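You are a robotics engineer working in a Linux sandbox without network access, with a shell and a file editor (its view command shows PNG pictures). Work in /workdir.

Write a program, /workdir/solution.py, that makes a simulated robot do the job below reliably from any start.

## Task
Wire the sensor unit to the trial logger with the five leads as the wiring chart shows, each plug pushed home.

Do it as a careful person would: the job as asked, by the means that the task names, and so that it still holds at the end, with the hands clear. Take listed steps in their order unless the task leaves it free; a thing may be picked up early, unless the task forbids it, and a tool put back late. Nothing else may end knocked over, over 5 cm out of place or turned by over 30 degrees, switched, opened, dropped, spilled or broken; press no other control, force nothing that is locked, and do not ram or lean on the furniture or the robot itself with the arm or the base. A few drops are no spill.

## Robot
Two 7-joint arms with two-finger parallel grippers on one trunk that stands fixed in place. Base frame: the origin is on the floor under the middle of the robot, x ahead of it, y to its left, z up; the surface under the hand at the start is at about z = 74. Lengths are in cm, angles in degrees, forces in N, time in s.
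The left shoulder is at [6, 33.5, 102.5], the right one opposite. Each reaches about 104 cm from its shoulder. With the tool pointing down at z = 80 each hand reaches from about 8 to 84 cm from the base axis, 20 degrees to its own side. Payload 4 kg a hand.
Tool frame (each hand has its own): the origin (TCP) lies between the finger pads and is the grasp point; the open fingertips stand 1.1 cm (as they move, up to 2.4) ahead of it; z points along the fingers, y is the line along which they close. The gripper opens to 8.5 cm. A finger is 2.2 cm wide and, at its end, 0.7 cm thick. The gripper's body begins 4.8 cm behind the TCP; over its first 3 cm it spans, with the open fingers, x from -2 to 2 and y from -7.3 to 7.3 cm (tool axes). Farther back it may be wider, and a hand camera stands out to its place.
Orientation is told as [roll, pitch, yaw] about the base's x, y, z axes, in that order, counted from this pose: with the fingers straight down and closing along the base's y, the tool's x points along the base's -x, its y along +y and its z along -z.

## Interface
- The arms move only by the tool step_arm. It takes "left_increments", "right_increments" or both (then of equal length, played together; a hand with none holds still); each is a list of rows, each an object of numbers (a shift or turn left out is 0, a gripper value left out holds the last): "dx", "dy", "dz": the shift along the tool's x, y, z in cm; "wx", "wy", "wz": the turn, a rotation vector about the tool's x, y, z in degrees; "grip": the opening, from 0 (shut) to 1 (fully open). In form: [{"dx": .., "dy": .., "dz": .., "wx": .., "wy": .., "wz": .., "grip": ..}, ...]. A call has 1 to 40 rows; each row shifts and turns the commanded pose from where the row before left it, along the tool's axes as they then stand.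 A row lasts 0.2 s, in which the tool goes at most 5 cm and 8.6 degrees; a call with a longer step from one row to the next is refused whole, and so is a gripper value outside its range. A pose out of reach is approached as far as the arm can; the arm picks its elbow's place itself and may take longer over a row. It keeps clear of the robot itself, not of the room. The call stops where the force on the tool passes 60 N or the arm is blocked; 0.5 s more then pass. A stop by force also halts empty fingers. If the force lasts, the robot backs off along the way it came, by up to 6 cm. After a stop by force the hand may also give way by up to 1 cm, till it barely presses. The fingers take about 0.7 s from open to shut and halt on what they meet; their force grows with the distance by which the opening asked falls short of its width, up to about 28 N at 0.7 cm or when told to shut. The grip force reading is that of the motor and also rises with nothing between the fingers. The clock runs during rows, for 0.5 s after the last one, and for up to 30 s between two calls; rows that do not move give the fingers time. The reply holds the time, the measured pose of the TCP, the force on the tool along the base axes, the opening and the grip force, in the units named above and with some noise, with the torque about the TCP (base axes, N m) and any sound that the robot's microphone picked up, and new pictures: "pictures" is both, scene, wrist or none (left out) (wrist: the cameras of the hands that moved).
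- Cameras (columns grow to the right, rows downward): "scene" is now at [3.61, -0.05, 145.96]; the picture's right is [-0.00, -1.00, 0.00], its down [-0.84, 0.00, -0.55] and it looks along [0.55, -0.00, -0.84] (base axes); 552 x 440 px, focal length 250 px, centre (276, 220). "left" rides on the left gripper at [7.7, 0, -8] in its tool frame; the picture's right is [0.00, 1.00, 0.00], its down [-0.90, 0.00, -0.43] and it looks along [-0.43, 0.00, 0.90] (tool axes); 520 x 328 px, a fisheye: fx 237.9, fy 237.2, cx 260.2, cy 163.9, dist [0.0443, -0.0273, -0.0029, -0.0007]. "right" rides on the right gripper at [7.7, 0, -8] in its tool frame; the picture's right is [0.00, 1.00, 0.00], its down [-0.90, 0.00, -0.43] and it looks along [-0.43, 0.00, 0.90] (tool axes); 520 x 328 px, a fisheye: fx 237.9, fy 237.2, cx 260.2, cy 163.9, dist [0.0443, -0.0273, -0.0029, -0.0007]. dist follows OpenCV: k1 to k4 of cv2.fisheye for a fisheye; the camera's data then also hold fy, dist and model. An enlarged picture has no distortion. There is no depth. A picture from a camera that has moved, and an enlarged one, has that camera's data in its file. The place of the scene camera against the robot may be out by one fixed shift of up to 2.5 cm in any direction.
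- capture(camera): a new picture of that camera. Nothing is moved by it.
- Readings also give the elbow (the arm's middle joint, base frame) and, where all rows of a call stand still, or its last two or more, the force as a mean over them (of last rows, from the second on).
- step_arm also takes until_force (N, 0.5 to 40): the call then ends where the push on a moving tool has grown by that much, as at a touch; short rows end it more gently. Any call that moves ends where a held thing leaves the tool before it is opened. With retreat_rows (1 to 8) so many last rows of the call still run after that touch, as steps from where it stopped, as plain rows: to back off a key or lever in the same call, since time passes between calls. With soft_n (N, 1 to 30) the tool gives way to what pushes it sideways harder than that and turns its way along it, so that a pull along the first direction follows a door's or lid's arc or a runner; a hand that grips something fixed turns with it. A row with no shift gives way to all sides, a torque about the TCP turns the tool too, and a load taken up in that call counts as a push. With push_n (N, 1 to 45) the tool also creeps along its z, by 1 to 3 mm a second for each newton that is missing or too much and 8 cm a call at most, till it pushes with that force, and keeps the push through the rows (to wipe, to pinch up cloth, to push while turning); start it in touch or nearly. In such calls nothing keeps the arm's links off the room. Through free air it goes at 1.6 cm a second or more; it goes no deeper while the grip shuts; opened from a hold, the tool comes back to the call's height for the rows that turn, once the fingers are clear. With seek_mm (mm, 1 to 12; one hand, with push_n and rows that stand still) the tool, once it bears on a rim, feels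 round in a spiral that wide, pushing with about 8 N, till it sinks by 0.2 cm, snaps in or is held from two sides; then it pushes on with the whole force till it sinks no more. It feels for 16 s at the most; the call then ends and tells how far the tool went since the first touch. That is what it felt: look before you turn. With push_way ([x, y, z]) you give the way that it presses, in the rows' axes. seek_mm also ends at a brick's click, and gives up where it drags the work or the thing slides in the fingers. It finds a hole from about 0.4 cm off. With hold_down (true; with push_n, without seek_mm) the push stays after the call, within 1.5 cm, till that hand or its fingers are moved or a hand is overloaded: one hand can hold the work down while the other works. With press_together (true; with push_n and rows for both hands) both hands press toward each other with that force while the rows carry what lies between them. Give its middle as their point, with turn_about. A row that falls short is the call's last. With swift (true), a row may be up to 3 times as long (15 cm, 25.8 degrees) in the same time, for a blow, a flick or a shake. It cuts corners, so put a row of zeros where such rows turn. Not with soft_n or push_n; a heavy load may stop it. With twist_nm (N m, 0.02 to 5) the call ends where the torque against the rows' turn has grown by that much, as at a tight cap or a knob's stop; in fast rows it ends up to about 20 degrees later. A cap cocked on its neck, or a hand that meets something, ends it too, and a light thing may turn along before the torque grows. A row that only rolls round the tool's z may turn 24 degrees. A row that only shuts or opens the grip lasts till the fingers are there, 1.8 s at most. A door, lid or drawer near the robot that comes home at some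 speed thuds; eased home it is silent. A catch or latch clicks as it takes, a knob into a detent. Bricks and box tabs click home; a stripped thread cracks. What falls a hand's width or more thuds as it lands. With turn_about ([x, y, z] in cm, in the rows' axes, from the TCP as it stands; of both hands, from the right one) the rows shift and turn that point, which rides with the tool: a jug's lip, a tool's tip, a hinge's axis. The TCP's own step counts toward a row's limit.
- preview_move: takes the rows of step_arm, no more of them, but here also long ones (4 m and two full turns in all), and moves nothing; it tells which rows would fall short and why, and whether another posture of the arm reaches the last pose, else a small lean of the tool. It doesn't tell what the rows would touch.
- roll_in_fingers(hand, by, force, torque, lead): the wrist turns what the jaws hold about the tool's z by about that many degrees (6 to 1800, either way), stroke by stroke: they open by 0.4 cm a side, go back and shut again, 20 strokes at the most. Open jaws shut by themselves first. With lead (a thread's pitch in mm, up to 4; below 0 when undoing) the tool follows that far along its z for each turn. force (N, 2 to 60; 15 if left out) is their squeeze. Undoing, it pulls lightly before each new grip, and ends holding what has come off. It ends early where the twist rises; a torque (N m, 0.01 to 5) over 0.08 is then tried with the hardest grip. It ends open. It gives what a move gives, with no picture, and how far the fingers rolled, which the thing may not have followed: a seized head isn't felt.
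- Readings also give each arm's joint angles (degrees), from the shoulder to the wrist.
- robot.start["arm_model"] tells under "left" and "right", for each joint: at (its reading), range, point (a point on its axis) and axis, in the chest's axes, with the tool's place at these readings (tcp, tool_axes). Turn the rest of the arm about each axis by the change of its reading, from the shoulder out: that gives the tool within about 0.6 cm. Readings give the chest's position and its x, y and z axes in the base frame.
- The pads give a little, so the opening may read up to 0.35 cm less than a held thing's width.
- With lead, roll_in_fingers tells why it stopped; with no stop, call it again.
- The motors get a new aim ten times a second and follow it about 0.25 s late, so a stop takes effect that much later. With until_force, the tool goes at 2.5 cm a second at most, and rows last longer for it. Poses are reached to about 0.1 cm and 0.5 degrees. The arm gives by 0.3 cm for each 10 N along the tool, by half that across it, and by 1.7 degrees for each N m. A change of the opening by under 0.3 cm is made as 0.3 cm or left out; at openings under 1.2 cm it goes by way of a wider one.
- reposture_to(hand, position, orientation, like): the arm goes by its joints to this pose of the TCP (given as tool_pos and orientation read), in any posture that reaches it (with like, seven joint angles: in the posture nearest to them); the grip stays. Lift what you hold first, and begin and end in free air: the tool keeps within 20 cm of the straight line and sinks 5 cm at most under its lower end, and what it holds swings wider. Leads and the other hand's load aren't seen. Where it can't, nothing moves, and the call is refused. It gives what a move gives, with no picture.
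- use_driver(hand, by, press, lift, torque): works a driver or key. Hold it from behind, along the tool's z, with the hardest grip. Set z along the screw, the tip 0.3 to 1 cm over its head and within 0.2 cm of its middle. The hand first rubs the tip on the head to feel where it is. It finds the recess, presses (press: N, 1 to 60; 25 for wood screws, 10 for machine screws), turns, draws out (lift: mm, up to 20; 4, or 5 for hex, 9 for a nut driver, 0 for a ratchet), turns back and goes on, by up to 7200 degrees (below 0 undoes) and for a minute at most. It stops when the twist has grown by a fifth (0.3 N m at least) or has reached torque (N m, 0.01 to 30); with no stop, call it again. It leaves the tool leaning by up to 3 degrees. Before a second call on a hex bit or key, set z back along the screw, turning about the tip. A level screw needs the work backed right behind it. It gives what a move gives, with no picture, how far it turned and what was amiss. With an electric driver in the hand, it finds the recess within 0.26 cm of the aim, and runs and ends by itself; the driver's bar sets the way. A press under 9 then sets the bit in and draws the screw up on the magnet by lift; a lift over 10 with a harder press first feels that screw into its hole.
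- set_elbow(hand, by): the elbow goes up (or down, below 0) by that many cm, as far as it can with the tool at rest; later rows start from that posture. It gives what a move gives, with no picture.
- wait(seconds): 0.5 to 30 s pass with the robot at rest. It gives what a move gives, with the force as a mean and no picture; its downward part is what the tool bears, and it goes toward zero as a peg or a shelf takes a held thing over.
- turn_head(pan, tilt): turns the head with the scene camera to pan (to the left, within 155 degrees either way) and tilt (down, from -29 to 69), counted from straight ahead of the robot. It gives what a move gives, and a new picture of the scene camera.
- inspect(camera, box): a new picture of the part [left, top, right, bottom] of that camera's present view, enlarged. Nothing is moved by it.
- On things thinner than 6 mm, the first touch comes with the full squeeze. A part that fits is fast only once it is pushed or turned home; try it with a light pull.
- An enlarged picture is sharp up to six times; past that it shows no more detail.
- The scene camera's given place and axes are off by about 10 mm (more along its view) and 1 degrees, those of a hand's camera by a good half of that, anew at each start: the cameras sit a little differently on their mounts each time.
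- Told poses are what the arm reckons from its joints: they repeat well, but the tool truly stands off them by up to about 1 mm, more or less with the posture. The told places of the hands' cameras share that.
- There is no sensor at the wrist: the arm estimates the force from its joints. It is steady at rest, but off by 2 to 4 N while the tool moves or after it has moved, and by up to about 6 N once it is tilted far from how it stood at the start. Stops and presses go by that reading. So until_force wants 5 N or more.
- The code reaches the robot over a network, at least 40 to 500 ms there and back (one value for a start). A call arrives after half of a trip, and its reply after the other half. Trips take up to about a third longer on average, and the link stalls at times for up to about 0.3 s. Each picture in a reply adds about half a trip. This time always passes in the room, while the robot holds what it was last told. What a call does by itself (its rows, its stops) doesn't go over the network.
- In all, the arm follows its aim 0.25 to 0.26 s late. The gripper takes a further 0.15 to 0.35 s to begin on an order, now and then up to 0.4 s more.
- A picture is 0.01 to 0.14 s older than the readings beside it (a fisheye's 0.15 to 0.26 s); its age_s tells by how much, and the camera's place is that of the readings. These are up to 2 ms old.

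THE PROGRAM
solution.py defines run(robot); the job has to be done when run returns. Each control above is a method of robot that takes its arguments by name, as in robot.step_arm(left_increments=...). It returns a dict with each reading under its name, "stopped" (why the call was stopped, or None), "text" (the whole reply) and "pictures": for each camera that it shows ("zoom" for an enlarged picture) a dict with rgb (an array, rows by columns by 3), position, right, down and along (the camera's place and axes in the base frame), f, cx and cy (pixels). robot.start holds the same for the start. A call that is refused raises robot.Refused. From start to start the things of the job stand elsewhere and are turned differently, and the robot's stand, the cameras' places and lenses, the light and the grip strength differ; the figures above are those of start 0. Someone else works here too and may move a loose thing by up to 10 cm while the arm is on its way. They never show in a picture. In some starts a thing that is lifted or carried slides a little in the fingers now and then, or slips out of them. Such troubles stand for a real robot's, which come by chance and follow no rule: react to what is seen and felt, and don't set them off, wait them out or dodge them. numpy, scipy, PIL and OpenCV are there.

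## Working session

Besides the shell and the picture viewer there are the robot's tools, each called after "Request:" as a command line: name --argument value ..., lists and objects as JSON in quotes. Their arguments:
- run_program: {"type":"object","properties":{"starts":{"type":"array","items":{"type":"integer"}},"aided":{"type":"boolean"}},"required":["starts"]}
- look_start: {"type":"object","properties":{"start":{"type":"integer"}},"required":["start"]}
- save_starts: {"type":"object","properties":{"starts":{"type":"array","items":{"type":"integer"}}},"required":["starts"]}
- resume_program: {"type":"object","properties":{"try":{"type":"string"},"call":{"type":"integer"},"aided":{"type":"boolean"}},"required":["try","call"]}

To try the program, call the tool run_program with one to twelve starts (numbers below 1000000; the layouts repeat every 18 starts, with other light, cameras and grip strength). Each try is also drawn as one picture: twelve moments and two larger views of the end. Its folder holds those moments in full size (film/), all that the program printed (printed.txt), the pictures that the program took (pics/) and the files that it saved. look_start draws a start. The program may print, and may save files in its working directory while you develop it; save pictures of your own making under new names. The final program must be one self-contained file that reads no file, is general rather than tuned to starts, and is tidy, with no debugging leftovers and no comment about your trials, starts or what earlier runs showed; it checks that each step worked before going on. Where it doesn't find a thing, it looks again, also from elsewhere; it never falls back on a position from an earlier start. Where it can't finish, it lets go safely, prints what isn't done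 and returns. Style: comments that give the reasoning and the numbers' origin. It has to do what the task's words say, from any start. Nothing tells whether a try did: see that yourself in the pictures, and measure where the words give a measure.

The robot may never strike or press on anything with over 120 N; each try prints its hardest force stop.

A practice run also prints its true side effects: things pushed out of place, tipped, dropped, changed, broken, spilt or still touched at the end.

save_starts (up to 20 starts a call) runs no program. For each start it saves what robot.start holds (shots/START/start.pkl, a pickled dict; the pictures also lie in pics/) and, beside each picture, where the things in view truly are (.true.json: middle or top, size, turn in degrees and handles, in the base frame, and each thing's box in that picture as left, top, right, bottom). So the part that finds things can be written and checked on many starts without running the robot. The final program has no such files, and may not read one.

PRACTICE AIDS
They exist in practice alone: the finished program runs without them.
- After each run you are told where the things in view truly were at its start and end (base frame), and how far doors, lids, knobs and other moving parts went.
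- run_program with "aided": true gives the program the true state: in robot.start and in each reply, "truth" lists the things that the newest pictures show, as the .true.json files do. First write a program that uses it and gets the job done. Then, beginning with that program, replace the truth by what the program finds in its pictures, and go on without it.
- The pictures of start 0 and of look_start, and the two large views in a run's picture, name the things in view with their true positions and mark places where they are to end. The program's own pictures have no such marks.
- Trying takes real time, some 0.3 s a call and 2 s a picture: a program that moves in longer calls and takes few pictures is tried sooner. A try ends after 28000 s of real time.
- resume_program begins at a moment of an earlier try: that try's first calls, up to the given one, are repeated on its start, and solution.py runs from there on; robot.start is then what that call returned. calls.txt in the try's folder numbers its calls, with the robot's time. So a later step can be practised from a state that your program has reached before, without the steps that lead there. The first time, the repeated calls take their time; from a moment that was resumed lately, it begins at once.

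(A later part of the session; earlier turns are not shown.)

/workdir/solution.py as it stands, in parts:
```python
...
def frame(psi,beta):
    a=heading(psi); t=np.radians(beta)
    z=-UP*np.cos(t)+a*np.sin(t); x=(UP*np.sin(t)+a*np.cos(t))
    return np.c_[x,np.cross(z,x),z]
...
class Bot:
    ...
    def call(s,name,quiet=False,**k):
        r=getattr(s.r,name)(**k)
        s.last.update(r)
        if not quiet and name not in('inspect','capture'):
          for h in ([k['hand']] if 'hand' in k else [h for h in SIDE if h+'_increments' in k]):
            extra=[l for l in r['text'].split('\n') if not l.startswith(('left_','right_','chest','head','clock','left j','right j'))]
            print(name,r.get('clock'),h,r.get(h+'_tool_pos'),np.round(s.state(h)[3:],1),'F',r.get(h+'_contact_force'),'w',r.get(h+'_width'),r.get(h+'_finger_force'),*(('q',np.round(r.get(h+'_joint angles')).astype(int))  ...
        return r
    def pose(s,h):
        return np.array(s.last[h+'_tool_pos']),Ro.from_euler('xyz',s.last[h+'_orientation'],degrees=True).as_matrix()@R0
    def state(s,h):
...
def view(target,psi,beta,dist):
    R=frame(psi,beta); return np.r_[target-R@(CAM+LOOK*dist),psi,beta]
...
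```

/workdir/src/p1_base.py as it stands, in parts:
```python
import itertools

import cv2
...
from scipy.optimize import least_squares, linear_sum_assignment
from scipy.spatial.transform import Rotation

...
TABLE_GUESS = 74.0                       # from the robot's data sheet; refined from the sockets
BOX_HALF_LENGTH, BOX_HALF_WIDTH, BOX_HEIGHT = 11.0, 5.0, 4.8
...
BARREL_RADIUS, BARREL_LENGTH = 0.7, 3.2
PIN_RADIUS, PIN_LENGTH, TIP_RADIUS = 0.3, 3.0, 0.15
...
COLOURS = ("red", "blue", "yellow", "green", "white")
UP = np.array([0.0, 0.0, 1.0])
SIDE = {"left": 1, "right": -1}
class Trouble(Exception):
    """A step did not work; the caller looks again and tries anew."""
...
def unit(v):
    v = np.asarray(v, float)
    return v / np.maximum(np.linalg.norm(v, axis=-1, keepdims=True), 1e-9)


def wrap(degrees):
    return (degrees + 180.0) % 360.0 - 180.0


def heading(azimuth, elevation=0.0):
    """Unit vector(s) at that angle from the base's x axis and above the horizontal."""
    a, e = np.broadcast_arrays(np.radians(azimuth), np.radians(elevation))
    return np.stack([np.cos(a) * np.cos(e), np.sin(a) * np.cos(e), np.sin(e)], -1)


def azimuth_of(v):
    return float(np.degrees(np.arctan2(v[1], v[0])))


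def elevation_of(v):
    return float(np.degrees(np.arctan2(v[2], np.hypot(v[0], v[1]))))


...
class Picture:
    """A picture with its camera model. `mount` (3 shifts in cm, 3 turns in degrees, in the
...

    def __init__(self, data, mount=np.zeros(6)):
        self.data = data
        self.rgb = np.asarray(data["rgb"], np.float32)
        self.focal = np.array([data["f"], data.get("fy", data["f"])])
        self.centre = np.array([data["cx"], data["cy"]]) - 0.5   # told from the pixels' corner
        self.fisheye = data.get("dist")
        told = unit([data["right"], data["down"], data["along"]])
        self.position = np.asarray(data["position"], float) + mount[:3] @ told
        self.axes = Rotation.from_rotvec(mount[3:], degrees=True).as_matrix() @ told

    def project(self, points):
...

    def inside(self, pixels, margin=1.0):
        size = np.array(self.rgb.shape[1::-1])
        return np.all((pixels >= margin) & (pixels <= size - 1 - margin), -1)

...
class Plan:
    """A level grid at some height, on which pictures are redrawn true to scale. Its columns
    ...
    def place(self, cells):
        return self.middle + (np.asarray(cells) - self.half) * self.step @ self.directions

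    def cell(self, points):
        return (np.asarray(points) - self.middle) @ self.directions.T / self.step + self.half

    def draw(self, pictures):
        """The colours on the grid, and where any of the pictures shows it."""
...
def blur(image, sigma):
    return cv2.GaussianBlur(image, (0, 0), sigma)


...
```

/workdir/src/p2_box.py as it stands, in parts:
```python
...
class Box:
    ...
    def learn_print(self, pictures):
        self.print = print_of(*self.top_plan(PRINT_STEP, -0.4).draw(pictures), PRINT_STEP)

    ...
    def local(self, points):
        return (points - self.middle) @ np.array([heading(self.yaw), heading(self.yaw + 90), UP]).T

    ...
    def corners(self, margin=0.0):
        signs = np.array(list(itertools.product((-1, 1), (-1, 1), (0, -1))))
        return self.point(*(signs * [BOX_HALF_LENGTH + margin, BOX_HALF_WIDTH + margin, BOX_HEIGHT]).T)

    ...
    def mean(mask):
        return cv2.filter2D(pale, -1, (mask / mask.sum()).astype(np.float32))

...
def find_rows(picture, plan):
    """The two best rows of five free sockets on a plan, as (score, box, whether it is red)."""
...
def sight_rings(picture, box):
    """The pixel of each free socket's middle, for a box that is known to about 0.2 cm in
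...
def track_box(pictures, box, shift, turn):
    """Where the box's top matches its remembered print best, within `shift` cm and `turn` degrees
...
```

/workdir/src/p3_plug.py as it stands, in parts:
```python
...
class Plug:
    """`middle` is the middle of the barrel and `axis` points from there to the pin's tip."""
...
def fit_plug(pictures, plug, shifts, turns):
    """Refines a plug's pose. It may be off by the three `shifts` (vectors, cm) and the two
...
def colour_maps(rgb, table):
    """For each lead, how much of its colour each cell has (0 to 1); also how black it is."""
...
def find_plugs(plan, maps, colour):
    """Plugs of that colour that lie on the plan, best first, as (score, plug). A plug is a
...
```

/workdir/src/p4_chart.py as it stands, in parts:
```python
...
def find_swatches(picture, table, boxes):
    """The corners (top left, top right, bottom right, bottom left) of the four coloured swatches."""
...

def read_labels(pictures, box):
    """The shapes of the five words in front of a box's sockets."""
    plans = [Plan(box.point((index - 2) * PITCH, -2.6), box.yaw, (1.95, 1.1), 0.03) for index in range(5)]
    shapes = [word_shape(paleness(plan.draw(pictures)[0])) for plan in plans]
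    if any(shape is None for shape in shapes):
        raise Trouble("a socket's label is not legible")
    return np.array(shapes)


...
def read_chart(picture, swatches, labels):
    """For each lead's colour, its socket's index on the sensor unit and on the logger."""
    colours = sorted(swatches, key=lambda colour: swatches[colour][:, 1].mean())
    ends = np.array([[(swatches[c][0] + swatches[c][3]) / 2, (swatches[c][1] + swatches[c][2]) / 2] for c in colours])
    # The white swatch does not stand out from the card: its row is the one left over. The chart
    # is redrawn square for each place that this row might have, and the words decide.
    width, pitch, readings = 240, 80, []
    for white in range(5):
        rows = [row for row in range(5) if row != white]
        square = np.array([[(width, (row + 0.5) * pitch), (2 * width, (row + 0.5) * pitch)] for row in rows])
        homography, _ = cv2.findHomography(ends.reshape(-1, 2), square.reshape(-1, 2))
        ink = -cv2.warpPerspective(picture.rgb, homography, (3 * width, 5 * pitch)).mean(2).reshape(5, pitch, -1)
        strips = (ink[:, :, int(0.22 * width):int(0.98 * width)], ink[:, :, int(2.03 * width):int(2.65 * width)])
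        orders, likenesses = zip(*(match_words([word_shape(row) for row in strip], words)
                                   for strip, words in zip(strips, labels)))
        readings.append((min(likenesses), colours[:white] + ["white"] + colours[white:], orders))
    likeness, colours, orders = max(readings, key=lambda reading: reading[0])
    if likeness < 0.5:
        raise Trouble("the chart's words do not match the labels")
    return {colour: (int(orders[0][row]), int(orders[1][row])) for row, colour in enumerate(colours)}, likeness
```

View /workdir/v/a.png

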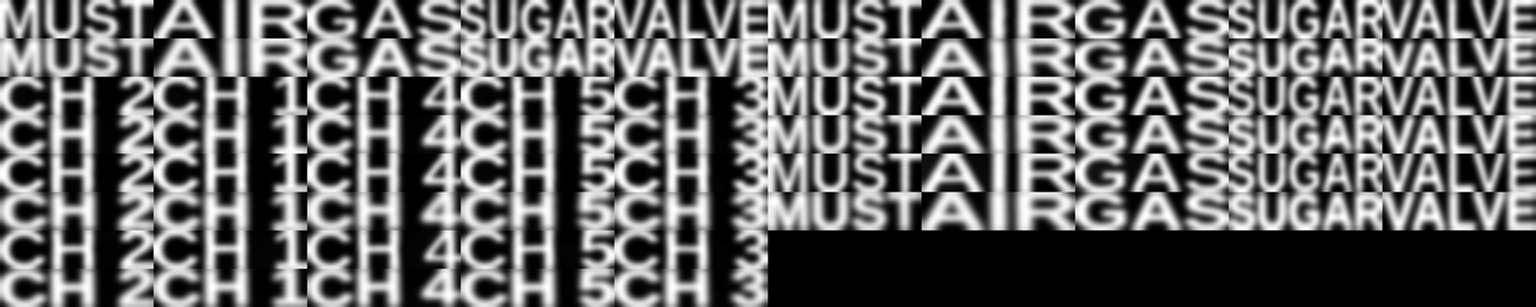

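```bash
cd /workdir && python3 - <<'EOF'
s=open('src/p4_chart.py').read()
s=s.replace("for row, colour in enumerate(colours)}, likeness","for row, colour in enumerate(colours)}")
open('src/p4_chart.py','w').write(s)
EOF
cat > src/p5_arm.py <<'EOF'


# ---------------------------------------------------------------------------
# The arms. A pose is [x, y, z, turn, lean]: `turn` is the azimuth of the camera's side of the
# hand, counted on past 180 degrees so that it tells how far the wrist is wound, and `lean` tilts
# the fingers from straight down toward that side. The fingers always close level.
# ---------------------------------------------------------------------------
FULL_OPENING = 8.5
FINGER_END, FINGER_HALF_WIDTH = 2.35, 1.1          # tool z and x of the nearly shut fingers' corners
CAMERA, CAMERA_AXIS = np.array([7.7, 0.0, -8.0]), np.array([-0.43, 0.0, 0.90])
# Beside the table, out of the head's view. With the elbow straight up and the wrist unwound, the
# arm reaches both the table and the sockets from here; the two arms' angles mirror each other.
REST_POSE, REST_JOINTS = np.array([36.0, 54.0, 104.0, 90.0, 10.0]), [38, 12, 79, 105, -5, 67, -48]


def tool_axes(turn, lean):
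    x, z = heading(turn, lean), heading(turn, lean - 90)
    return np.stack([x, np.cross(z, x), z], 1)


def pose_with(tool_point, place, turn, lean):
    """The pose that brings a point of the tool frame to a place."""
    return np.r_[place - tool_axes(turn, lean) @ tool_point, turn, lean]


def shifted(pose, shift):
    return pose + np.r_[shift, 0, 0]


def viewing_pose(place, turn, lean, distance):
    return pose_with(CAMERA + distance * CAMERA_AXIS, place, turn, lean)


def hand_points(pose, opening):
    """Points on the surface of pads, fingers, links, body and camera, judged from pictures."""
    w = opening / 2
    blocks = ((0, 1.1, w + 0.7, -1.4, FINGER_END), (0, 1.0, w + 2.0, -2.5, 1.2), (0, 1.8, 4.8 + w / 2, -5.0, -3.0),
              (0, 2.0, 6.0 + w / 3, -8.0, -5.0), (0, 4.0, 4.0, -20.0, -8.0), (8.3, 1.4, 1.4, -10.6, -7.8),
              (4.0, 3.5, 4.5, -18.0, -13.0))
    grid = np.array(list(itertools.product(np.linspace(-1, 1, 3), np.linspace(-1, 1, 5), np.linspace(0, 1, 3))))
    points = np.vstack([[x, 0, back] + grid * [half_x, half_y, front - back] for x, half_x, half_y, back, front in blocks])
    return pose[:3] + points @ tool_axes(*pose[3:]).T


class Arm:
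    def __init__(self, robot, hand):
        self.robot, self.hand, self.side = robot, hand, SIDE[hand]
        self.rest_pose = REST_POSE * [1, self.side, 1, self.side, 1]
        self.mount = np.zeros(6)
        self.reply = robot.start
        # The hand starts half a turn round; the last joint tells which way.
        self.turn = -180.0 * self.side * np.sign(self.read("joint angles")[6])

    def read(self, name):
        return np.array(self.reply[f"{self.hand}_{name}"])

    @property
    def axes(self):
        return Rotation.from_euler("xyz", self.read("orientation"), degrees=True).as_matrix() * [-1, 1, -1]

    @property
    def pose(self):
        axes = self.axes
        turn = self.turn + wrap(azimuth_of(axes[:, 1]) + 90 - self.turn)
        return np.r_[self.read("tool_pos"), turn, np.degrees(np.arctan2(axes[2, 0], -axes[2, 2]))]

    def in_room(self, plug):
        """A plug that is given in the tool frame, in the base frame."""
        return Plug(plug.colour, self.read("tool_pos") + self.axes @ plug.middle, self.axes @ plug.axis)

    def in_tool(self, plug):
        return Plug(plug.colour, (plug.middle - self.read("tool_pos")) @ self.axes, plug.axis @ self.axes)

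    def rows(self, way, stride, swing):
        """Rows of at most `stride` cm and `swing` degrees that lead through the poses."""
        start, axes, rows = self.pose, self.axes, []
        position = start[:3]
        for goal in way:
            change = goal - start
            count = max(np.linalg.norm(change[:3]) / stride, np.linalg.norm(change[3:]) / swing, 1)
            for pose in np.linspace(start, goal, int(np.ceil(count)) + 1)[1:]:
                new = tool_axes(*pose[3:])
                step = np.r_[(pose[:3] - position) @ axes, Rotation.from_matrix(axes.T @ new).as_rotvec(degrees=True)]
                rows.append(dict(zip(("dx", "dy", "dz", "wx", "wy", "wz"), step.tolist())))
                position, axes = pose[:3], new
            start = goal
        return rows

    def play(self, rows, **options):
        self.reply = self.robot.step_arm(**{f"{self.hand}_increments": rows}, **options)
        self.turn = self.pose[3]

    def move(self, *way, opening=None, stride=4.0, **options):
        """Goes through the poses and returns whether the arm was stopped on the way."""
        rows = self.rows(way, stride, 7.0)
        if opening is not None:
            rows[0]["grip"] = opening / FULL_OPENING
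        for first in range(0, len(rows), 24):      # under half a turn a call, so that `turn` keeps count
            self.play(rows[first:first + 24], **options)
            if self.reply["stopped"]:
                return True
        return False

    def go(self, *way, **options):
        """A move through free air, which has to arrive."""
        if self.move(*way, **options) or np.any(np.abs(self.pose - way[-1]) > [1, 1, 1, 3, 3]):
            raise Trouble(f"the {self.hand} arm did not get where it was sent")

    def reaches(self, *way):
        try:
            reply = self.robot.preview_move(**{f"{self.hand}_increments": self.rows(way, 25.0, 30.0)})
        except self.robot.Refused:
            return False
        return "every row is in reach" in reply["text"]

    def grip(self, opening):
        self.play([{"grip": opening / FULL_OPENING}])
        return float(self.read("width"))

    def rest(self):
        """Back to the resting pose and posture. Long rounds of rows let the elbow wander."""
        self.move(self.rest_pose)
        for detour in (0, -70, 70, -140):
            if np.abs(self.read("joint angles") - REST_JOINTS).max() < 30:
                self.turn = self.rest_pose[3]
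                return
            if detour:
                self.move(np.r_[self.rest_pose[:3], self.rest_pose[3] + detour * self.side, 0])
            axes = tool_axes(*self.rest_pose[3:]) * [-1, 1, -1]
            try:
                self.reply = self.robot.reposture_to(
                    hand=self.hand, position=self.rest_pose[:3].tolist(), like=REST_JOINTS,
                    orientation=Rotation.from_matrix(axes).as_euler("xyz", degrees=True).tolist())
                self.turn = self.rest_pose[3]
            except self.robot.Refused:
                pass

    def picture(self, box=None):
        """A picture from the hand's camera, or an enlarged part. Its place is that of the latest
        readings while the picture is a quarter second older, so the arm first comes to rest."""
        self.play([{}])
        if box is None:
            return Picture(self.robot.capture(camera=self.hand)["pictures"][self.hand], self.mount)
        return Picture(self.robot.inspect(camera=self.hand, box=box)["pictures"]["zoom"], self.mount)


class Head:
    def __init__(self, robot):
        self.robot, self.mount = robot, np.zeros(6)
        # The picture spans 83 degrees: from the top of the chart to the table's near edge.
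        self.whole = robot.turn_head(pan=0, tilt=52)["pictures"]["scene"]

    def enlarge(self, points):
        """A new, enlarged picture that takes in all the points."""
        whole = Picture(self.whole, self.mount)
        pixels = whole.project(np.reshape(points, (-1, 3)))
        size = np.array(whole.rgb.shape[1::-1])
        half = size / 2 * np.clip((np.ptp(pixels, axis=0) / size).max(), 1 / 6, 1)
        middle = np.clip((pixels.min(0) + pixels.max(0)) / 2, half, size - half)
        box = [int(v) for v in np.r_[middle - half, middle + half]]
        return Picture(self.robot.inspect(camera="scene", box=box)["pictures"]["zoom"], self.mount)
EOF
cat > src/p6_bench.py <<'EOF'


# ---------------------------------------------------------------------------
# What is where on the bench
# ---------------------------------------------------------------------------
def corners_of(xs, ys, zs):
    return np.array(list(itertools.product(xs, ys, zs)), float)


def solve_sightings(sightings, boxes, mount, mount_spread, box_spread):
    """The camera's mount and the boxes' poses that explain ring sightings, each given as (picture,
    box index, socket index, pixel). Also gives the median miss in pixels."""
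    def unpack(x):
        return (mount + x[:6] * mount_spread,
                [b.moved(b.middle + d[:3], b.yaw + d[3]) for b, d in zip(boxes, x[6:].reshape(-1, 4) * box_spread)])

    def misses(x):
        trial, moved = unpack(x)
        return np.array([picture.remounted(trial).project(moved[which].socket(index)) - pixel
                         for picture, which, index, pixel in sightings])

    def residuals(x):
        miss = misses(x).ravel() / 0.4             # rings are found to about 0.4 px
        return np.r_[miss / (1 + (miss / 2) ** 2) ** 0.25, x]

    x = least_squares(residuals, np.zeros(6 + 4 * len(boxes))).x
    return *unpack(x), float(np.median(np.linalg.norm(misses(x), axis=1)))


class Table:
    """The table top as some pictures show it, redrawn level at the height of lying plugs."""

    def __init__(self, pictures, plan, boxes):
        self.plan, self.boxes, self.eye = plan, boxes, pictures[0].position
        rgb, seen = plan.draw(pictures)
        self.behind_box = [self.shadow_of(box.corners(0.15)) for box in boxes]
        self.open = seen & ~np.any(self.behind_box, 0)
        near_boxes = np.min([box.distance(plan.points[::4, ::4]) for box in boxes], 0) < 45
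        sample = rgb[::4, ::4][self.open[::4, ::4] & near_boxes]
        brightness = sample.sum(1)
        self.colour = np.median(sample[brightness > 0.6 * np.percentile(brightness, 75)], 0)
        self.maps = colour_maps(rgb, self.colour)
        for name, values in self.maps.items():
            values *= seen
        self.maps["red"] *= ~self.behind_box[0]
        for hidden in self.behind_box:
            self.maps["white"] *= ~hidden
            self.maps["black"] *= ~hidden

    def shadow_of(self, points):
        """The cells that a convex thing hides from the camera."""
        rays = points - self.eye
        ground = self.eye + rays * ((self.plan.middle[2] - self.eye[2]) / np.minimum(rays[:, 2:], -0.5))
        mask = np.zeros(self.plan.points.shape[:2], np.uint8)
        return cv2.fillConvexPoly(mask, cv2.convexHull(np.round(self.plan.cell(ground)).astype(np.int32)), 1) > 0

    def plugs(self, colour, least=0.68):
        return [plug for score, plug in find_plugs(self.plan, self.maps, colour) if score > least]

    def crowding(self, plug):
        """The area (cm^2) of other leads where the fingers come down beside the barrel."""
        along, across = np.meshgrid(np.arange(-2.4, 0.6, 0.1), np.arange(-2.2, 2.21, 0.1))
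        points = plug.at(along) + across[..., None] * unit(np.cross(UP, plug.axis))
        others = np.max([self.maps[colour] for colour in COLOURS if colour != plug.colour], 0)
        values = cv2.remap(others, self.plan.cell(points).astype(np.float32), None, cv2.INTER_LINEAR)
        return float(values[(values > 0.4) & (np.abs(across) > 0.6)].sum() * 0.01)

    def trace(self, first, second):
        """The cord between two plugs: the cheapest path, where its own colour is cheap, and other
        cords and the boxes, which may hide it, cost less than bare table."""
        own = self.maps[first.colour]
        cover = np.max([self.maps[colour] for colour in COLOURS] + self.behind_box, 0)
        cost = cv2.resize(1 + (1 - blur(own, 0.6)) ** 2 * (30 - 20 * cover), None, fx=0.5, fy=0.5,
                          interpolation=cv2.INTER_AREA)
        index = np.arange(cost.size).reshape(cost.shape)
        pairs = [(index[:, :-1], index[:, 1:], 1), (index[:-1], index[1:], 1),
                 (index[:-1, :-1], index[1:, 1:], 1.41), (index[:-1, 1:], index[1:, :-1], 1.41)]
        a, b = (np.concatenate([pair[k].ravel() for pair in pairs]) for k in (0, 1))
        lengths = np.concatenate([np.full(pair[0].size, pair[2]) for pair in pairs])
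        graph = csr_matrix(((cost.flat[a] + cost.flat[b]) * lengths, (a, b)), (cost.size,) * 2)
        cells = (self.plan.cell([first.at(-3.0), second.at(-3.0)])[:, ::-1] / 2).astype(int)
        start, node = np.ravel_multi_index(cells.T, cost.shape, mode="clip")
        before = dijkstra(graph, directed=False, indices=start, return_predecessors=True)[1]
        path = [node]
        while path[-1] != start:
            path.append(before[path[-1]])
        return self.plan.place(2 * np.array(np.unravel_index(path[::-1], cost.shape)[::-1]).T + 0.5)

    def along(self, image, points):
        return cv2.remap(image, self.plan.cell(points)[None].astype(np.float32), None, cv2.INTER_LINEAR)[0]

    def covered(self, colour, cord):
        """How many cm of a cord lie under each other lead."""
        gone = self.along(cv2.dilate(self.maps[colour], np.ones((2, 2))), cord) < 0.3
        return {other: 2 * self.plan.step * float(self.along(self.maps[other], cord)[gone].sum())
                for other in COLOURS if other != colour}
EOF
python3 - <<'EOF'
s=open('/workdir/src/p1_base.py').read()
s=s.replace("import itertools\n","import copy\nimport itertools\n").replace("from scipy.spatial.transform","from scipy.sparse import csr_matrix\nfrom scipy.sparse.csgraph import dijkstra\nfrom scipy.spatial.transform")
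s=s.replace('''    def __init__(self, data, mount=np.zeros(6)):
        self.data = data
''','''    def __init__(self, data, mount):
''')
s=s.replace('''        told = unit([data["right"], data["down"], data["along"]])
        self.position = np.asarray(data["position"], float) + mount[:3] @ told
        self.axes = Rotation.from_rotvec(mount[3:], degrees=True).as_matrix() @ told
''','''        self.told = np.asarray(data["position"], float), unit([data["right"], data["down"], data["along"]])
        self.position, self.axes = self.corrected(mount)

    def corrected(self, mount):
        position, axes = self.told
        return position + mount[:3] @ axes, Rotation.from_rotvec(mount[3:], degrees=True).as_matrix() @ axes

    def remounted(self, mount):
        other = copy.copy(self)
        other.position, other.axes = self.corrected(mount)
        return other
''')
open('/workdir/src/p1_base.py','w').write(s)
EOF
cat > src/p7_job.py <<'EOF'


# ---------------------------------------------------------------------------
# The job
# ---------------------------------------------------------------------------
# A lying plug is taken with the hand leaning along it. Turned upright, it then hangs clear of
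# the gripper's body, is pushed largely along the fingers and is in the hand camera's full view.
GRIP_LEAN = 50.0
GRIP_DEPTH = 0.55         # of the fingers' lower corner under the plug's axis: 0.15 cm over the table
GRIP_BACK = 0.8           # behind the barrel's middle, which leaves 1 cm between fingers and box
CLOSE_UP = [160, 104, 360, 304]    # the part of a hand picture that holds the plug and three sockets


def leaning_hold(colour):
    """The plug in the tool frame, as it is meant to be held for plugging in."""
    axis = np.array([np.cos(np.radians(GRIP_LEAN)), 0, np.sin(np.radians(GRIP_LEAN))])
    corner = np.array([-FINGER_HALF_WIDTH, 0, FINGER_END])
    return Plug(colour, corner + GRIP_DEPTH * np.cross([0, 1, 0], axis) + GRIP_BACK * axis, axis)


def upright_pose(held, tip, turn):
    """The pose in which a held plug points straight down with its tip at that place."""
    return pose_with(held.at(TIP), tip, turn, np.degrees(np.arctan2(held.axis[2], held.axis[0])) - 90)


class Job:
    def __init__(self, robot):
        self.robot = robot
        self.arms = [Arm(robot, hand) for hand in SIDE]
        self.head = self.boxes = self.chart = self.table = None
        self.height = TABLE_GUESS
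        self.plugged = set()                       # (colour, box index)
        self.failures = {}

    def socket(self, colour, which):
        return self.boxes[which].socket(self.chart[colour][which])

    # --- Getting to know the bench -------------------------------------------------------------
    def find_boxes(self):
        top = self.height + BOX_HEIGHT
        whole = self.head.enlarge(corners_of((40, 90), (-50, 50), (top,)))
        rows = find_rows(whole, Plan([65, 0, top], -90, (55, 30), 0.2))
        close = self.head.enlarge([box.corners(4) for _, box, _ in rows])
        rows = find_rows(close, Plan((rows[0][1].middle + rows[1][1].middle) / 2, -90, (36, 20), 0.15))
        if min(score for score, _, _ in rows) < 0.25 or rows[0][2] == rows[1][2]:
            raise Trouble("the two boxes were not found")
        self.boxes = [box for _, box, red in sorted(rows, key=lambda row: not row[2])]
        for box in self.boxes:
            box.learn_print([close])

    def calibrate(self, arm, which):
        """Looks at a box's rings from several sides. That gives both the true place of the hand's
        camera, which is told to only about 1 cm, and the box's pose. Returns the labels' shapes."""
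        sightings, clearest = [], None
        guess = box = self.boxes[which]
        for turn, lean, distance in ((90, 25, 27), (45, 40, 21), (0, 40, 19), (90, 45, 19), (140, 0, 22), (170, -20, 17)):
            pose = viewing_pose(box.middle, arm.side * turn, lean, distance)
            if not arm.reaches(pose):
                continue
            arm.go(pose, opening=FULL_OPENING)
            picture = arm.picture()
            seen, match = track_box([picture], box, 4, 6)
            new = [(picture, 0, index, pixel) for index, pixel in sight_rings(picture, seen)]
            if match > 0.4 and len(new) >= 3:
                sightings += new
                arm.mount, (box,), miss = solve_sightings(
                    sightings, [guess], np.zeros(6), [0.6, 0.6, 0.9, 0.6, 0.6, 0.6], [3, 3, 0.5, 3])
                clearest = clearest or (picture, seen)
                if miss > 1:
                    raise Trouble("a box moved while it was measured")
        if len(sightings) < 13:
            raise Trouble(f"the {arm.hand} hand saw too little of the sockets")
        self.boxes[which] = box
        box.learn_print([clearest[0].remounted(arm.mount)])
        return read_labels([clearest[0].remounted(arm.mount)], box)

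    def calibrate_head(self):
        picture = self.head.enlarge([box.corners(3) for box in self.boxes])
        sightings = [(picture, which, index, pixel) for which, box in enumerate(self.boxes)
                     for index, pixel in sight_rings(picture, track_box([picture], box, 5, 6)[0])]
        if len(sightings) < 7:
            raise Trouble("the head saw too little of the sockets")
        mount, _, miss = solve_sightings(sightings, self.boxes, np.zeros(6), [1.5, 1.5, 2, 1, 1, 1], [0.08] * 3 + [0.2])
        if miss > 1:
            raise Trouble("a box moved while it was measured")
        self.head.mount = mount

    def study_chart(self, labels):
        middle = (self.boxes[0].middle + self.boxes[1].middle) / 2
        wide = self.head.enlarge(middle + corners_of((5, 30), (-50, 50), (0, 35)))
        swatches = np.array(list(find_swatches(wide, self.table.colour, self.boxes).values()))
        # The words reach 0.8 swatch widths to the sides, and the white row may lie above or below.
        low, high = swatches.min((0, 1)), swatches.max((0, 1))
        margin = (high - low) * [0.9, 0.4]
        close = self.head.enlarge(wide.position + wide.rays(np.array([low - margin, high + margin])) * 100)
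        self.chart = read_chart(close, find_swatches(close, self.table.colour, self.boxes), labels)

    def survey(self):
        self.find_boxes()
        labels = []
        for which, arm in enumerate(self.arms):
            labels.append(self.calibrate(arm, which))
            self.withdraw(arm)
        top = np.mean([box.middle[2] for box in self.boxes])
        self.height = top - BOX_HEIGHT
        self.calibrate_head()
        self.look()
        self.study_chart(labels)

    def look(self):
        """With both arms at rest: the boxes and the table anew, as anything may have been moved."""
        far = max(box.middle[0] for box in self.boxes) + 10
        pictures = [self.head.enlarge(corners_of((22, far), band, (self.height,)))
                    for band in ((-18, 18), (16, 56), (-56, -16))]
        for which, box in enumerate(self.boxes):
            seen, match = track_box(pictures, box, 13, 36)
            if match > 0.35 and (np.linalg.norm(seen.middle - box.middle) > 0.6 or abs(seen.yaw - box.yaw) > 3):
                self.boxes[which] = track_box(pictures, seen, 1, 4.5)[0]
        plan = Plan([(far + 14) / 2, 0, self.height + BARREL_RADIUS], -90, (62, (far - 14) / 2), 0.125)
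        self.table = Table(pictures, plan, self.boxes)

    # --- Moving about --------------------------------------------------------------------------
    def clear(self, pose, opening):
        """Whether the hand keeps off the boxes, and off the chart behind them."""
        points = hand_points(pose, opening)
        return (min(box.distance(points).min() for box in self.boxes) > 0.25
                and min(box.local(points)[:, 1].max() for box in self.boxes) < BOX_HALF_WIDTH + 3)

    def withdraw(self, arm):
        """Up out of the cords' way, then to rest."""
        pose = arm.pose
        arm.move(np.r_[pose[:2], max(pose[2], self.height + 24), pose[3], np.clip(pose[4], -10, 30)])
        arm.rest()

    def way_in(self, held, colour, which, turn, back):
        """Poses from `back` cm in front of a socket to just over it."""
        socket = self.socket(colour, which)
        hover = upright_pose(held, socket + 0.8 * UP, turn)
        front = upright_pose(held, socket + back * heading(turn) + 5 * UP, turn)
        return [np.r_[front[:4], front[4] + 25] + [0, 0, 3, 0, 0], hover]

    def plan_plugging(self, plug, which):
        """An arm and the wrist's turns with which it can take a plug and bring it to its socket."""
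        held, square = leaning_hold(plug.colour), self.boxes[which].yaw - 90
        options = []
        for arm, winding, way_round, skew in itertools.product(self.arms, (0, 360, -360), (0, 360, -360), (0, -10, 10)):
            pick = azimuth_of(plug.axis) + winding
            put = pick + wrap(square + skew - pick) + way_round
            # The last joint stops 175 degrees either side of its middle.
            if max(abs(pick), abs(put)) < 225 and abs(put - pick) < 200:
                effort = abs(put - pick) + 3 * abs(skew) - 2 * arm.side * (plug.middle + self.socket(plug.colour, which))[1]
                options.append((effort, arm, pick, put))
        for _, arm, pick, put in sorted(options, key=lambda option: option[0]):
            grasp = pose_with(held.middle, plug.middle, pick, GRIP_LEAN)
            if not self.clear(grasp, 2.8):
                return None
            for back in (11, 5):
                way = self.way_in(held, plug.colour, which, put, back)
                if arm.reaches(shifted(grasp, 16 * UP), self.over(grasp), grasp, shifted(grasp, 12 * UP), *way,
                               shifted(way[-1], -5 * UP)):
                    return arm, pick, put, back
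        return None

    @staticmethod
    def over(grasp):
        """From here the camera sees the plug ahead of the fingers."""
        return shifted(grasp, 7 * UP - 3 * heading(grasp[3]))

    # --- Taking a plug -------------------------------------------------------------------------
    def sight_plug(self, arm, plug):
        picture = arm.picture()
        table = Table([picture], Plan(plug.middle, 0, (9, 9), 0.08), self.boxes)
        near = [p for p in table.plugs(plug.colour, 0.6)
                if np.linalg.norm(p.middle - plug.middle) < 2.5 and p.axis @ plug.axis > 0.9]
        if not near:
            raise Trouble(f"the {plug.colour} plug is no longer there")
        across = np.cross(UP, near[0].axis)
        plug, seen = fit_plug([picture], near[0], [0.25 * near[0].axis, 0.2 * across, 0.04 * UP], [4 * UP, 2 * across])
        if seen < 0.5:
            raise Trouble(f"the {plug.colour} plug does not lie flat")
        return plug

    def close_on(self, arm, grasp):
        arm.go(shifted(grasp, 2.2 * UP), opening=2.8)
        arm.move(grasp, stride=1.0, until_force=12)
        if arm.pose[2] > grasp[2] + 0.5:
            raise Trouble("the fingers came down on something")
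        if abs(arm.grip(0) - 2 * BARREL_RADIUS) > 0.2:
            raise Trouble("the fingers did not close on the barrel")

    def take(self, arm, plug, turn):
        held = leaning_hold(plug.colour)
        grasp = pose_with(held.middle, plug.middle, turn, GRIP_LEAN)
        arm.go(shifted(grasp, 16 * UP), self.over(grasp), opening=6.0)
        plug = self.sight_plug(arm, plug)
        grasp = pose_with(held.middle, plug.middle, turn + wrap(azimuth_of(plug.axis) - turn), GRIP_LEAN)
        self.close_on(arm, grasp)
        return grasp, held

    def measure_hold(self, arm, held, picture, looseness):
        """The held plug in the tool frame. The pads leave it free only in their own plane."""
        if abs(arm.read("width") - 2 * BARREL_RADIUS) > 0.25:
            raise Trouble(f"the {held.colour} plug slipped out")
        plug, pad = arm.in_room(held), arm.axes[:, 1]
        up = np.cross(pad, plug.axis)
        plug, seen = fit_plug([picture], plug, [0.4 * looseness * plug.axis, 0.15 * looseness * up, 0.15 * pad],
                              [5 * looseness * pad, 1.5 * up])
        if seen < 0.6:
            raise Trouble(f"the {held.colour} plug sits askew in the fingers")
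        return arm.in_tool(plug)

    # --- Plugging in ---------------------------------------------------------------------------
    def refine_box(self, arm, which, pictures):
        sightings = [(picture, 0, index, pixel) for picture in pictures
                     for index, pixel in sight_rings(picture, self.boxes[which])]
        if sightings:
            _, (box,), _ = solve_sightings(sightings, [self.boxes[which]], arm.mount, np.zeros(6), [0.3, 0.3, 0.05, 1])
            self.boxes[which] = box
        return {index for _, _, index, _ in sightings}

    def plug_in(self, arm, held, which, turn, back):
        colour = held.colour
        front, _ = self.way_in(held, colour, which, turn, back)
        arm.go(front)
        picture = arm.picture()
        seen, match = track_box([picture], self.boxes[which], 12, 30)
        if match < 0.3:
            raise Trouble("the box was not seen")
        self.boxes[which] = track_box([picture], seen, 1, 4.5)[0]
        self.refine_box(arm, which, [picture])
        for attempt in range(3):
            arm.go(self.way_in(held, colour, which, turn, back)[1])
            close = arm.picture(CLOSE_UP)
            held = self.measure_hold(arm, held, close, 0.6)
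            self.refine_box(arm, which, [picture, close])
            socket = self.socket(colour, which)
            arm.go(upright_pose(held, socket + 0.5 * UP, turn))
            arm.move(upright_pose(held, socket - 1.8 * UP, turn), stride=0.3, until_force=8)
            depth = socket[2] - arm.in_room(held).at(TIP)[2]
            if depth < 0.55:
                down = (-UP @ arm.axes).tolist()
                arm.play([{}], push_n=10, seek_mm=5, push_way=down)
                depth = socket[2] - arm.in_room(held).at(TIP)[2]
            if depth >= 0.55:
                break
        else:
            raise Trouble("the pin did not find the socket")
        start = arm.pose
        arm.move(shifted(start, (depth - PIN_LENGTH - 2.0) * UP + 0.5 * heading(turn)), stride=1.5)
        for _ in range(4):
            force = arm.read("contact_force")
            if force[2] < 6:
                break
            arm.move(shifted(arm.pose, (force[2] - 4) / 22 * (UP - 0.2 * heading(turn))))
        arm.grip(2.2)
        arm.move(shifted(arm.pose, -6 * arm.axes[:, 2]), stride=1.5)
        arm.picture(CLOSE_UP)
        self.plugged.add((colour, which))
        arm.move(front)

    def next_steps(self):
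        """The loose plugs with the box that each belongs in, most convenient first."""
        steps = []
        across = unit(self.boxes[0].middle - self.boxes[1].middle)
        for colour in COLOURS:
            free = [which for which in (0, 1) if (colour, which) not in self.plugged]
            plugs = sorted(self.table.plugs(colour)[:len(free)], key=lambda plug: -plug.middle @ across)
            if len(plugs) == 2:
                cord = self.table.trace(*plugs)
                covered = sum(min(length, 0.3) for length in self.table.covered(colour, cord).values())
                for which in free:
                    drag = np.linalg.norm(self.socket(colour, which) - plugs[1 - which].middle)
                    steps.append((100 + 100 * covered + 50 * min(self.table.crowding(plugs[which]), 0.5) + drag / 2,
                                  plugs[which], which))
            elif plugs:
                which = min(free, key=lambda k: np.linalg.norm(self.socket(colour, k) - plugs[0].middle))
                steps.append((0 if len(free) == 1 else 300, plugs[0], which))
        return [step[1:] for step in sorted(steps, key=lambda step: step[0] + 30 * self.failures.get((step[1].colour, step[2]), 0))]

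    def work(self):
        for arm in self.arms:
            arm.move(np.r_[arm.rest_pose[:3], arm.pose[3:]])
            arm.rest()
        self.head = Head(self.robot)
        self.survey()
        for _ in range(14):
            if len(self.plugged) == 10:
                break
            for plug, which in self.next_steps():
                plan = self.plan_plugging(plug, which)
                if plan:
                    break
            else:
                print("nothing to do")
                break
            arm, pick, put, back = plan
            grasp = None
            try:
                grasp, held = self.take(arm, plug, pick)
                arm.go(shifted(grasp, 4 * UP))
                held = self.measure_hold(arm, held, arm.picture(CLOSE_UP), 1.0)
                arm.go(shifted(grasp, 12 * UP))
                self.plug_in(arm, held, which, put, back)
            except Trouble as trouble:
                print(trouble)
                self.failures[plug.colour, which] = self.failures.get((plug.colour, which), 0) + 1
                if grasp is not None and arm.read("width") > 1:
                    arm.move(shifted(arm.pose, 4 * UP), shifted(grasp, 12 * UP), shifted(grasp, 0.3 * UP))
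                arm.grip(3)
            self.withdraw(arm)
            self.look()


def run(robot):
    Job(robot).work()
EOF
python3 - <<'EOF'
s=open('/workdir/src/p1_base.py').read()
s=s.replace('''    def inside(self''','''    def rays(self, pixels):
        """Directions through the pixels of an enlarged picture."""
        return unit((pixels - self.centre) / self.focal @ self.axes[:2] + self.axes[2])

    def inside(self''')
open('/workdir/src/p1_base.py','w').write(s)
EOF
cat > hooks.py <<'EOF'


# ======================= development hooks =======================
import time as _time, traceback as _tb, json as _json
_LOG = open("log.txt", "w")
def log(*a):
    print(*a, file=_LOG, flush=True)
def _f(v):
    if isinstance(v, Plug): return f"<{v.colour} {np.round(v.middle,2).tolist()} az{azimuth_of(v.axis):.1f} el{elevation_of(v.axis):.1f}>"
    if isinstance(v, Box): return f"<box {np.round(v.middle,2).tolist()} {v.yaw:.1f}>"
    if isinstance(v, Arm): return v.hand
    if isinstance(v, (Picture, Plan)): return "."
    if isinstance(v, np.ndarray): return str(np.round(v, 2).tolist()) if v.size < 8 else "arr"
    if isinstance(v, (list, tuple)): return "[" + " ".join(_f(x) for x in v[:12]) + "]"
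    if isinstance(v, dict): return "{" + " ".join(f"{k}:{_f(x)}" for k, x in v.items()) + "}"
    if isinstance(v, (float, np.floating)): return f"{v:.2f}"
    return str(v)
class _Spy:
    def __init__(s, robot):
        s._r = robot; s.start = robot.start; s.Refused = robot.Refused; s.n = 0; s.truth = {}
    def __getattr__(s, name):
        def call(**k):
            try: r = getattr(s._r, name)(**k)
            except s.Refused as e:
                log("   REFUSED", name, e); raise
            s.n += 1
            hand = k.get("hand") or next((h for h in SIDE if h + "_increments" in k), None)
            extra = [l for l in r["text"].split("\n") if l and not l.startswith(("left_", "right_", "chest", "head", "clock", "left j", "right j"))]
            if name == "preview_move": log(f"   #{s.n} preview {hand}", r["text"][:130].replace("\n", " "))
            elif hand:
                if k.get(hand + "_increments") != [{}] or len(k) > 1:
                    o = r[hand + "_orientation"]
                    log(f"   #{s.n} {name[:4]} t{r['clock']} {hand[0]} {r[hand+'_tool_pos']} o{o[1]},{o[2]} F{r[hand+'_contact_force']} w{r[hand+'_width']}/{r[hand+'_finger_force']} q{np.round(r[hand+'_joint angles']).astype(int).tolist()}".replace(", ", ","), " | ".join(extra)[:260])
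            else: log(f"   #{s.n} {name} {k.get('camera','')}")
            for t in r.get("truth") or []:
                if "plug" in t["name"] and t["name"].startswith(getattr(s, "colour", "?")) and t["foot_top_z"][1] > 76 and hand and name != "preview_move" and k.get(hand + "_increments") != [{}]:
                    log("        true", t["centre"], "tilt", t.get("tilt"))
            return r
        return call
def _wrap(owner, name, before=False):
    f = owner[name] if isinstance(owner, dict) else getattr(owner, name)
    def g(*a, **k):
        if before: log(">>", name, _f([x for x in a if not isinstance(x, (Job, Table))]))
        try: r = f(*a, **k)
        except Trouble as e:
            log("!!", name, e); raise
        if r is not None or not before: log("  =", name, _f(r))
        return r
    if isinstance(owner, dict): owner[name] = g
    else: setattr(owner, name, g)
for _n in ("track_box", "solve_sightings", "fit_plug", "read_chart"): _wrap(globals(), _n)
for _n in ("crowding", "covered"): _wrap(Table, _n)
for _n in [n for n, v in vars(Job).items() if callable(v) and not isinstance(v, staticmethod) and n not in ("__init__", "socket", "clear", "way_in", "work")]: _wrap(Job, _n, True)
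_take = Job.take
def _take2(self, arm, plug, *a):
    self.robot.colour = plug.colour
    return _take(self, arm, plug, *a)
Job.take = _take2
_run = run
def run(robot):
    t = _time.time()
    try: _run(_Spy(robot))
    except Exception:
        log(_tb.format_exc()); print(_tb.format_exc()[-600:])
    log("real", _time.time() - t)
EOF
cat > build.sh <<'EOF'
#!/bin/bash
cd /workdir
cat src/p*.py > solution.py
[ "$1" = final ] || cat hooks.py "$@" >> solution.py
python3 -c "import ast;ast.parse(open('/workdir/solution.py').read())" && wc -l solution.py
EOF
chmod +x build.sh; ./build.sh; python3 -c "import solution"; rm -f log.txt; python3 -m pyflakes --version
```

```text
1185 solution.py
python3.13: No module named pyflakes
```

Request:
run_program --starts '[0,1]' --aided true

```text
start 0: the program ran to its end; ended at 4 s after 1 calls; force stops 0; side effects: none; picture: runs/011_start0/film.png
truly, at the start (base frame, cm): red lead middle [47.8, -4.7, 74.3]; red plug middle [54.2, 19.1, 74.7], turned 151.0 degrees; red plug middle [45.8, -29.5, 74.7], turned -3.0 degrees; blue lead middle [55.8, -4.4, 74.3]; blue plug middle [60.9, 19.9, 74.7], turned 169.0 degrees; blue plug middle [51.1, -28.8, 74.7], turned -11.0 degrees; yellow lead middle [46.7, 15.3, 74.3]; yellow plug middle [51.2, 39.6, 74.7], turned 169.0 degrees; yellow plug middle [42.9, -9.2, 74.7], turned -8.0 degrees; green lead middle [56.7, 8.0, 74.4]; green plug middle [55.6, 32.9, 74.7], turned -177.0 degrees; green plug middle [59.3, -16.7, 74.7], turned 8.0 degrees; white lead middle [48.0, 6.0, 74.5]; white plug middle [46.9, 30.4, 74.7], turned -175.0 degrees; white plug middle [44.1, -18.3, 74.7], turned -10.0 degrees; sensor unit middle [71.6, 17.1, 76.4], turned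 -92.0 degrees
truly, at the end (base frame, cm): red lead middle [47.8, -4.7, 74.3]; red plug middle [54.2, 19.1, 74.7], turned 151.0 degrees; red plug middle [45.8, -29.5, 74.7], turned -3.0 degrees; blue lead middle [55.8, -4.4, 74.3]; blue plug middle [60.9, 19.9, 74.7], turned 169.0 degrees; blue plug middle [51.1, -28.8, 74.7], turned -11.0 degrees; yellow lead middle [46.7, 15.3, 74.3]; yellow plug middle [51.2, 39.6, 74.7], turned 169.0 degrees; yellow plug middle [42.9, -9.2, 74.7], turned -8.0 degrees; green lead middle [56.7, 8.0, 74.4]; green plug middle [55.6, 32.9, 74.7], turned -177.0 degrees; green plug middle [59.3, -16.7, 74.7], turned 8.0 degrees; white lead middle [48.0, 6.0, 74.5]; white plug middle [46.9, 30.4, 74.7], turned -175.0 degrees; white plug middle [44.1, -18.3, 74.7], turned -10.0 degrees; trial logger middle [70.8, -7.8, 76.4], turned -104.0 degrees
^^^^^^^^^
  File "solution.py", line 638, in play
    self.reply = self.robot.step_arm(**{f"{self.hand}_increments": rows}, **options)
                 ~~~~~~~~~~~~~~~~~~~^^^^^^^^^^^^^^^^^^^^^^^^^^^^^^^^^^^^^^^^^^^^^^^^
  File "solution.py", line 1156, in call
    if "plug" in t["name"] and t["name"].startswith(getattr(s, "colour", "?")) and t["foot_top_z"][1] > 76 and hand and name != "preview_move" and k.get(hand + "_increments") != [{}]:
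                               ~~~~~~~~~~~~~~~~~~~~^^^^^^^^^^^^^^^^^^^^^^^^^^^
TypeError: startswith first arg must be str or a tuple of str, not function

start 1: the program ran to its end; ended at 4 s after 1 calls; force stops 0; side effects: none; picture: runs/011_start1/film.png
truly, at the start (base frame, cm): red lead middle [36.3, -16.6, 74.3]; red plug middle [36.3, 8.3, 74.7], turned 179.0 degrees; red plug middle [36.3, -41.5, 74.7], turned 0.0 degrees; blue lead middle [46.5, -7.6, 74.3]; blue plug middle [45.8, 16.2, 74.7], turned 17.0 degrees; blue plug middle [47.3, -31.1, 74.7], turned -157.0 degrees; yellow lead middle [26.7, -13.4, 74.3]; yellow plug middle [28.0, 11.4, 74.7], turned 177.0 degrees; yellow plug middle [25.5, -38.3, 74.7], turned -2.0 degrees; green lead middle [45.2, 1.2, 74.4]; green plug middle [42.0, 25.9, 74.7], turned -173.0 degrees; green plug middle [48.5, -23.4, 74.7], turned 8.0 degrees; white lead middle [33.3, -5.8, 74.3]; white plug middle [32.7, 18.9, 74.7], turned 3.0 degrees; white plug middle [27.4, -29.5, 74.8], turned 136.0 degrees; sensor unit middle [56.0, 8.2, 76.4], turned -97.0 degrees
truly, at the end (base frame, cm): red lead middle [36.3, -16.6, 74.3]; red plug middle [36.3, 8.3, 74.7], turned 179.0 degrees; red plug middle [36.3, -41.5, 74.7], turned 0.0 degrees; blue lead middle [46.5, -7.6, 74.3]; blue plug middle [45.8, 16.2, 74.7], turned 17.0 degrees; blue plug middle [47.3, -31.1, 74.7], turned -157.0 degrees; yellow lead middle [26.7, -13.4, 74.3]; yellow plug middle [28.0, 11.4, 74.7], turned 177.0 degrees; yellow plug middle [25.5, -38.3, 74.7], turned -2.0 degrees; green lead middle [45.2, 1.2, 74.4]; green plug middle [42.0, 25.9, 74.7], turned -173.0 degrees; green plug middle [48.5, -23.4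, 74.7], turned 8.0 degrees; white lead middle [33.3, -5.8, 74.3]; white plug middle [32.7, 18.9, 74.7], turned 3.0 degrees; white plug middle [27.4, -29.5, 74.8], turned 136.0 degrees; trial logger middle [57.2, -17.2, 76.4], turned -92.0 degrees
^^^^^^^^^
  File "solution.py", line 638, in play
    self.reply = self.robot.step_arm(**{f"{self.hand}_increments": rows}, **options)
                 ~~~~~~~~~~~~~~~~~~~^^^^^^^^^^^^^^^^^^^^^^^^^^^^^^^^^^^^^^^^^^^^^^^^
  File "solution.py", line 1156, in call
    if "plug" in t["name"] and t["name"].startswith(getattr(s, "colour", "?")) and t["foot_top_z"][1] > 76 and hand and name != "preview_move" and k.get(hand + "_increments") != [{}]:
                               ~~~~~~~~~~~~~~~~~~~~^^^^^^^^^^^^^^^^^^^^^^^^^^^
TypeError: startswith first arg must be str or a tuple of str, not function
```

```bash
cd /workdir && sed -i 's/s.n = 0; s.truth = {}/s.n = 0; s.colour = "?"/' hooks.py && ./build.sh
```

```text
1185 solution.py
```

Request:
run_program --starts '[0]' --aided true

```text
start 0: the program ran to its end; ended at 58 s after 23 calls; force stops 0; side effects: none; picture: runs/012_start0/film.png
truly, at the start (base frame, cm): red lead middle [47.8, -4.7, 74.3]; red plug middle [54.2, 19.1, 74.7], turned 151.0 degrees; red plug middle [45.8, -29.5, 74.7], turned -3.0 degrees; blue lead middle [55.8, -4.4, 74.3]; blue plug middle [60.9, 19.9, 74.7], turned 169.0 degrees; blue plug middle [51.1, -28.8, 74.7], turned -11.0 degrees; yellow lead middle [46.7, 15.3, 74.3]; yellow plug middle [51.2, 39.6, 74.7], turned 169.0 degrees; yellow plug middle [42.9, -9.2, 74.7], turned -8.0 degrees; green lead middle [56.7, 8.0, 74.4]; green plug middle [55.6, 32.9, 74.7], turned -177.0 degrees; green plug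 middle [59.3, -16.7, 74.7], turned 8.0 degrees; white lead middle [48.0, 6.0, 74.5]; white plug middle [46.9, 30.4, 74.7], turned -175.0 degrees; white plug middle [44.1, -18.3, 74.7], turned -10.0 degrees; sensor unit middle [71.6, 17.1, 76.4], turned -92.0 degrees
truly, at the end (base frame, cm): red lead middle [47.8, -4.7, 74.3]; red plug middle [54.2, 19.1, 74.7], turned 151.0 degrees; red plug middle [45.8, -29.5, 74.7], turned -3.0 degrees; blue lead middle [55.8, -4.4, 74.3]; blue plug middle [60.9, 19.9, 74.7], turned 169.0 degrees; blue plug middle [51.1, -28.8, 74.7], turned -11.0 degrees; yellow lead middle [46.7, 15.3, 74.3]; yellow plug middle [51.2, 39.6, 74.7], turned 169.0 degrees; yellow plug middle [42.9, -9.2, 74.7], turned -8.0 degrees; green lead middle [56.7, 8.0, 74.4]; green plug middle [55.6, 32.9, 74.7], turned -177.0 degrees; green plug middle [59.3, -16.7, 74.7], turned 8.0 degrees; white lead middle [48.0, 6.0, 74.5]; white plug middle [46.9, 30.4, 74.7], turned -175.0 degrees; white plug middle [44.1, -18.3, 74.7], turned -10.0 degrees; sensor unit middle [71.6, 17.1, 76.4], turned -92.0 degrees
, line 1120, in run
    Job(robot).work()
    ~~~~~~~~~~~~~~~^^
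  File "solution.py", line 1090, in work
    self.survey()
    ~~~~~~~~~~~^^
  File "solution.py", line 1164, in g
    try: r = f(*a, **k)
             ~^^^^^^^^^
  File "solution.py", line 907, in survey
    labels.append(self.calibrate(arm, which))
                  ~~~~~~~~~~~~~~^^^^^^^^^^^^
  File "solution.py", line 1164, in g
    try: r = f(*a, **k)
             ~^^^^^^^^^
  File "solution.py", line 875, in calibrate
    raise Trouble("a box moved while it was measured")
<run_path>.Trouble: a box moved while it was measured
```

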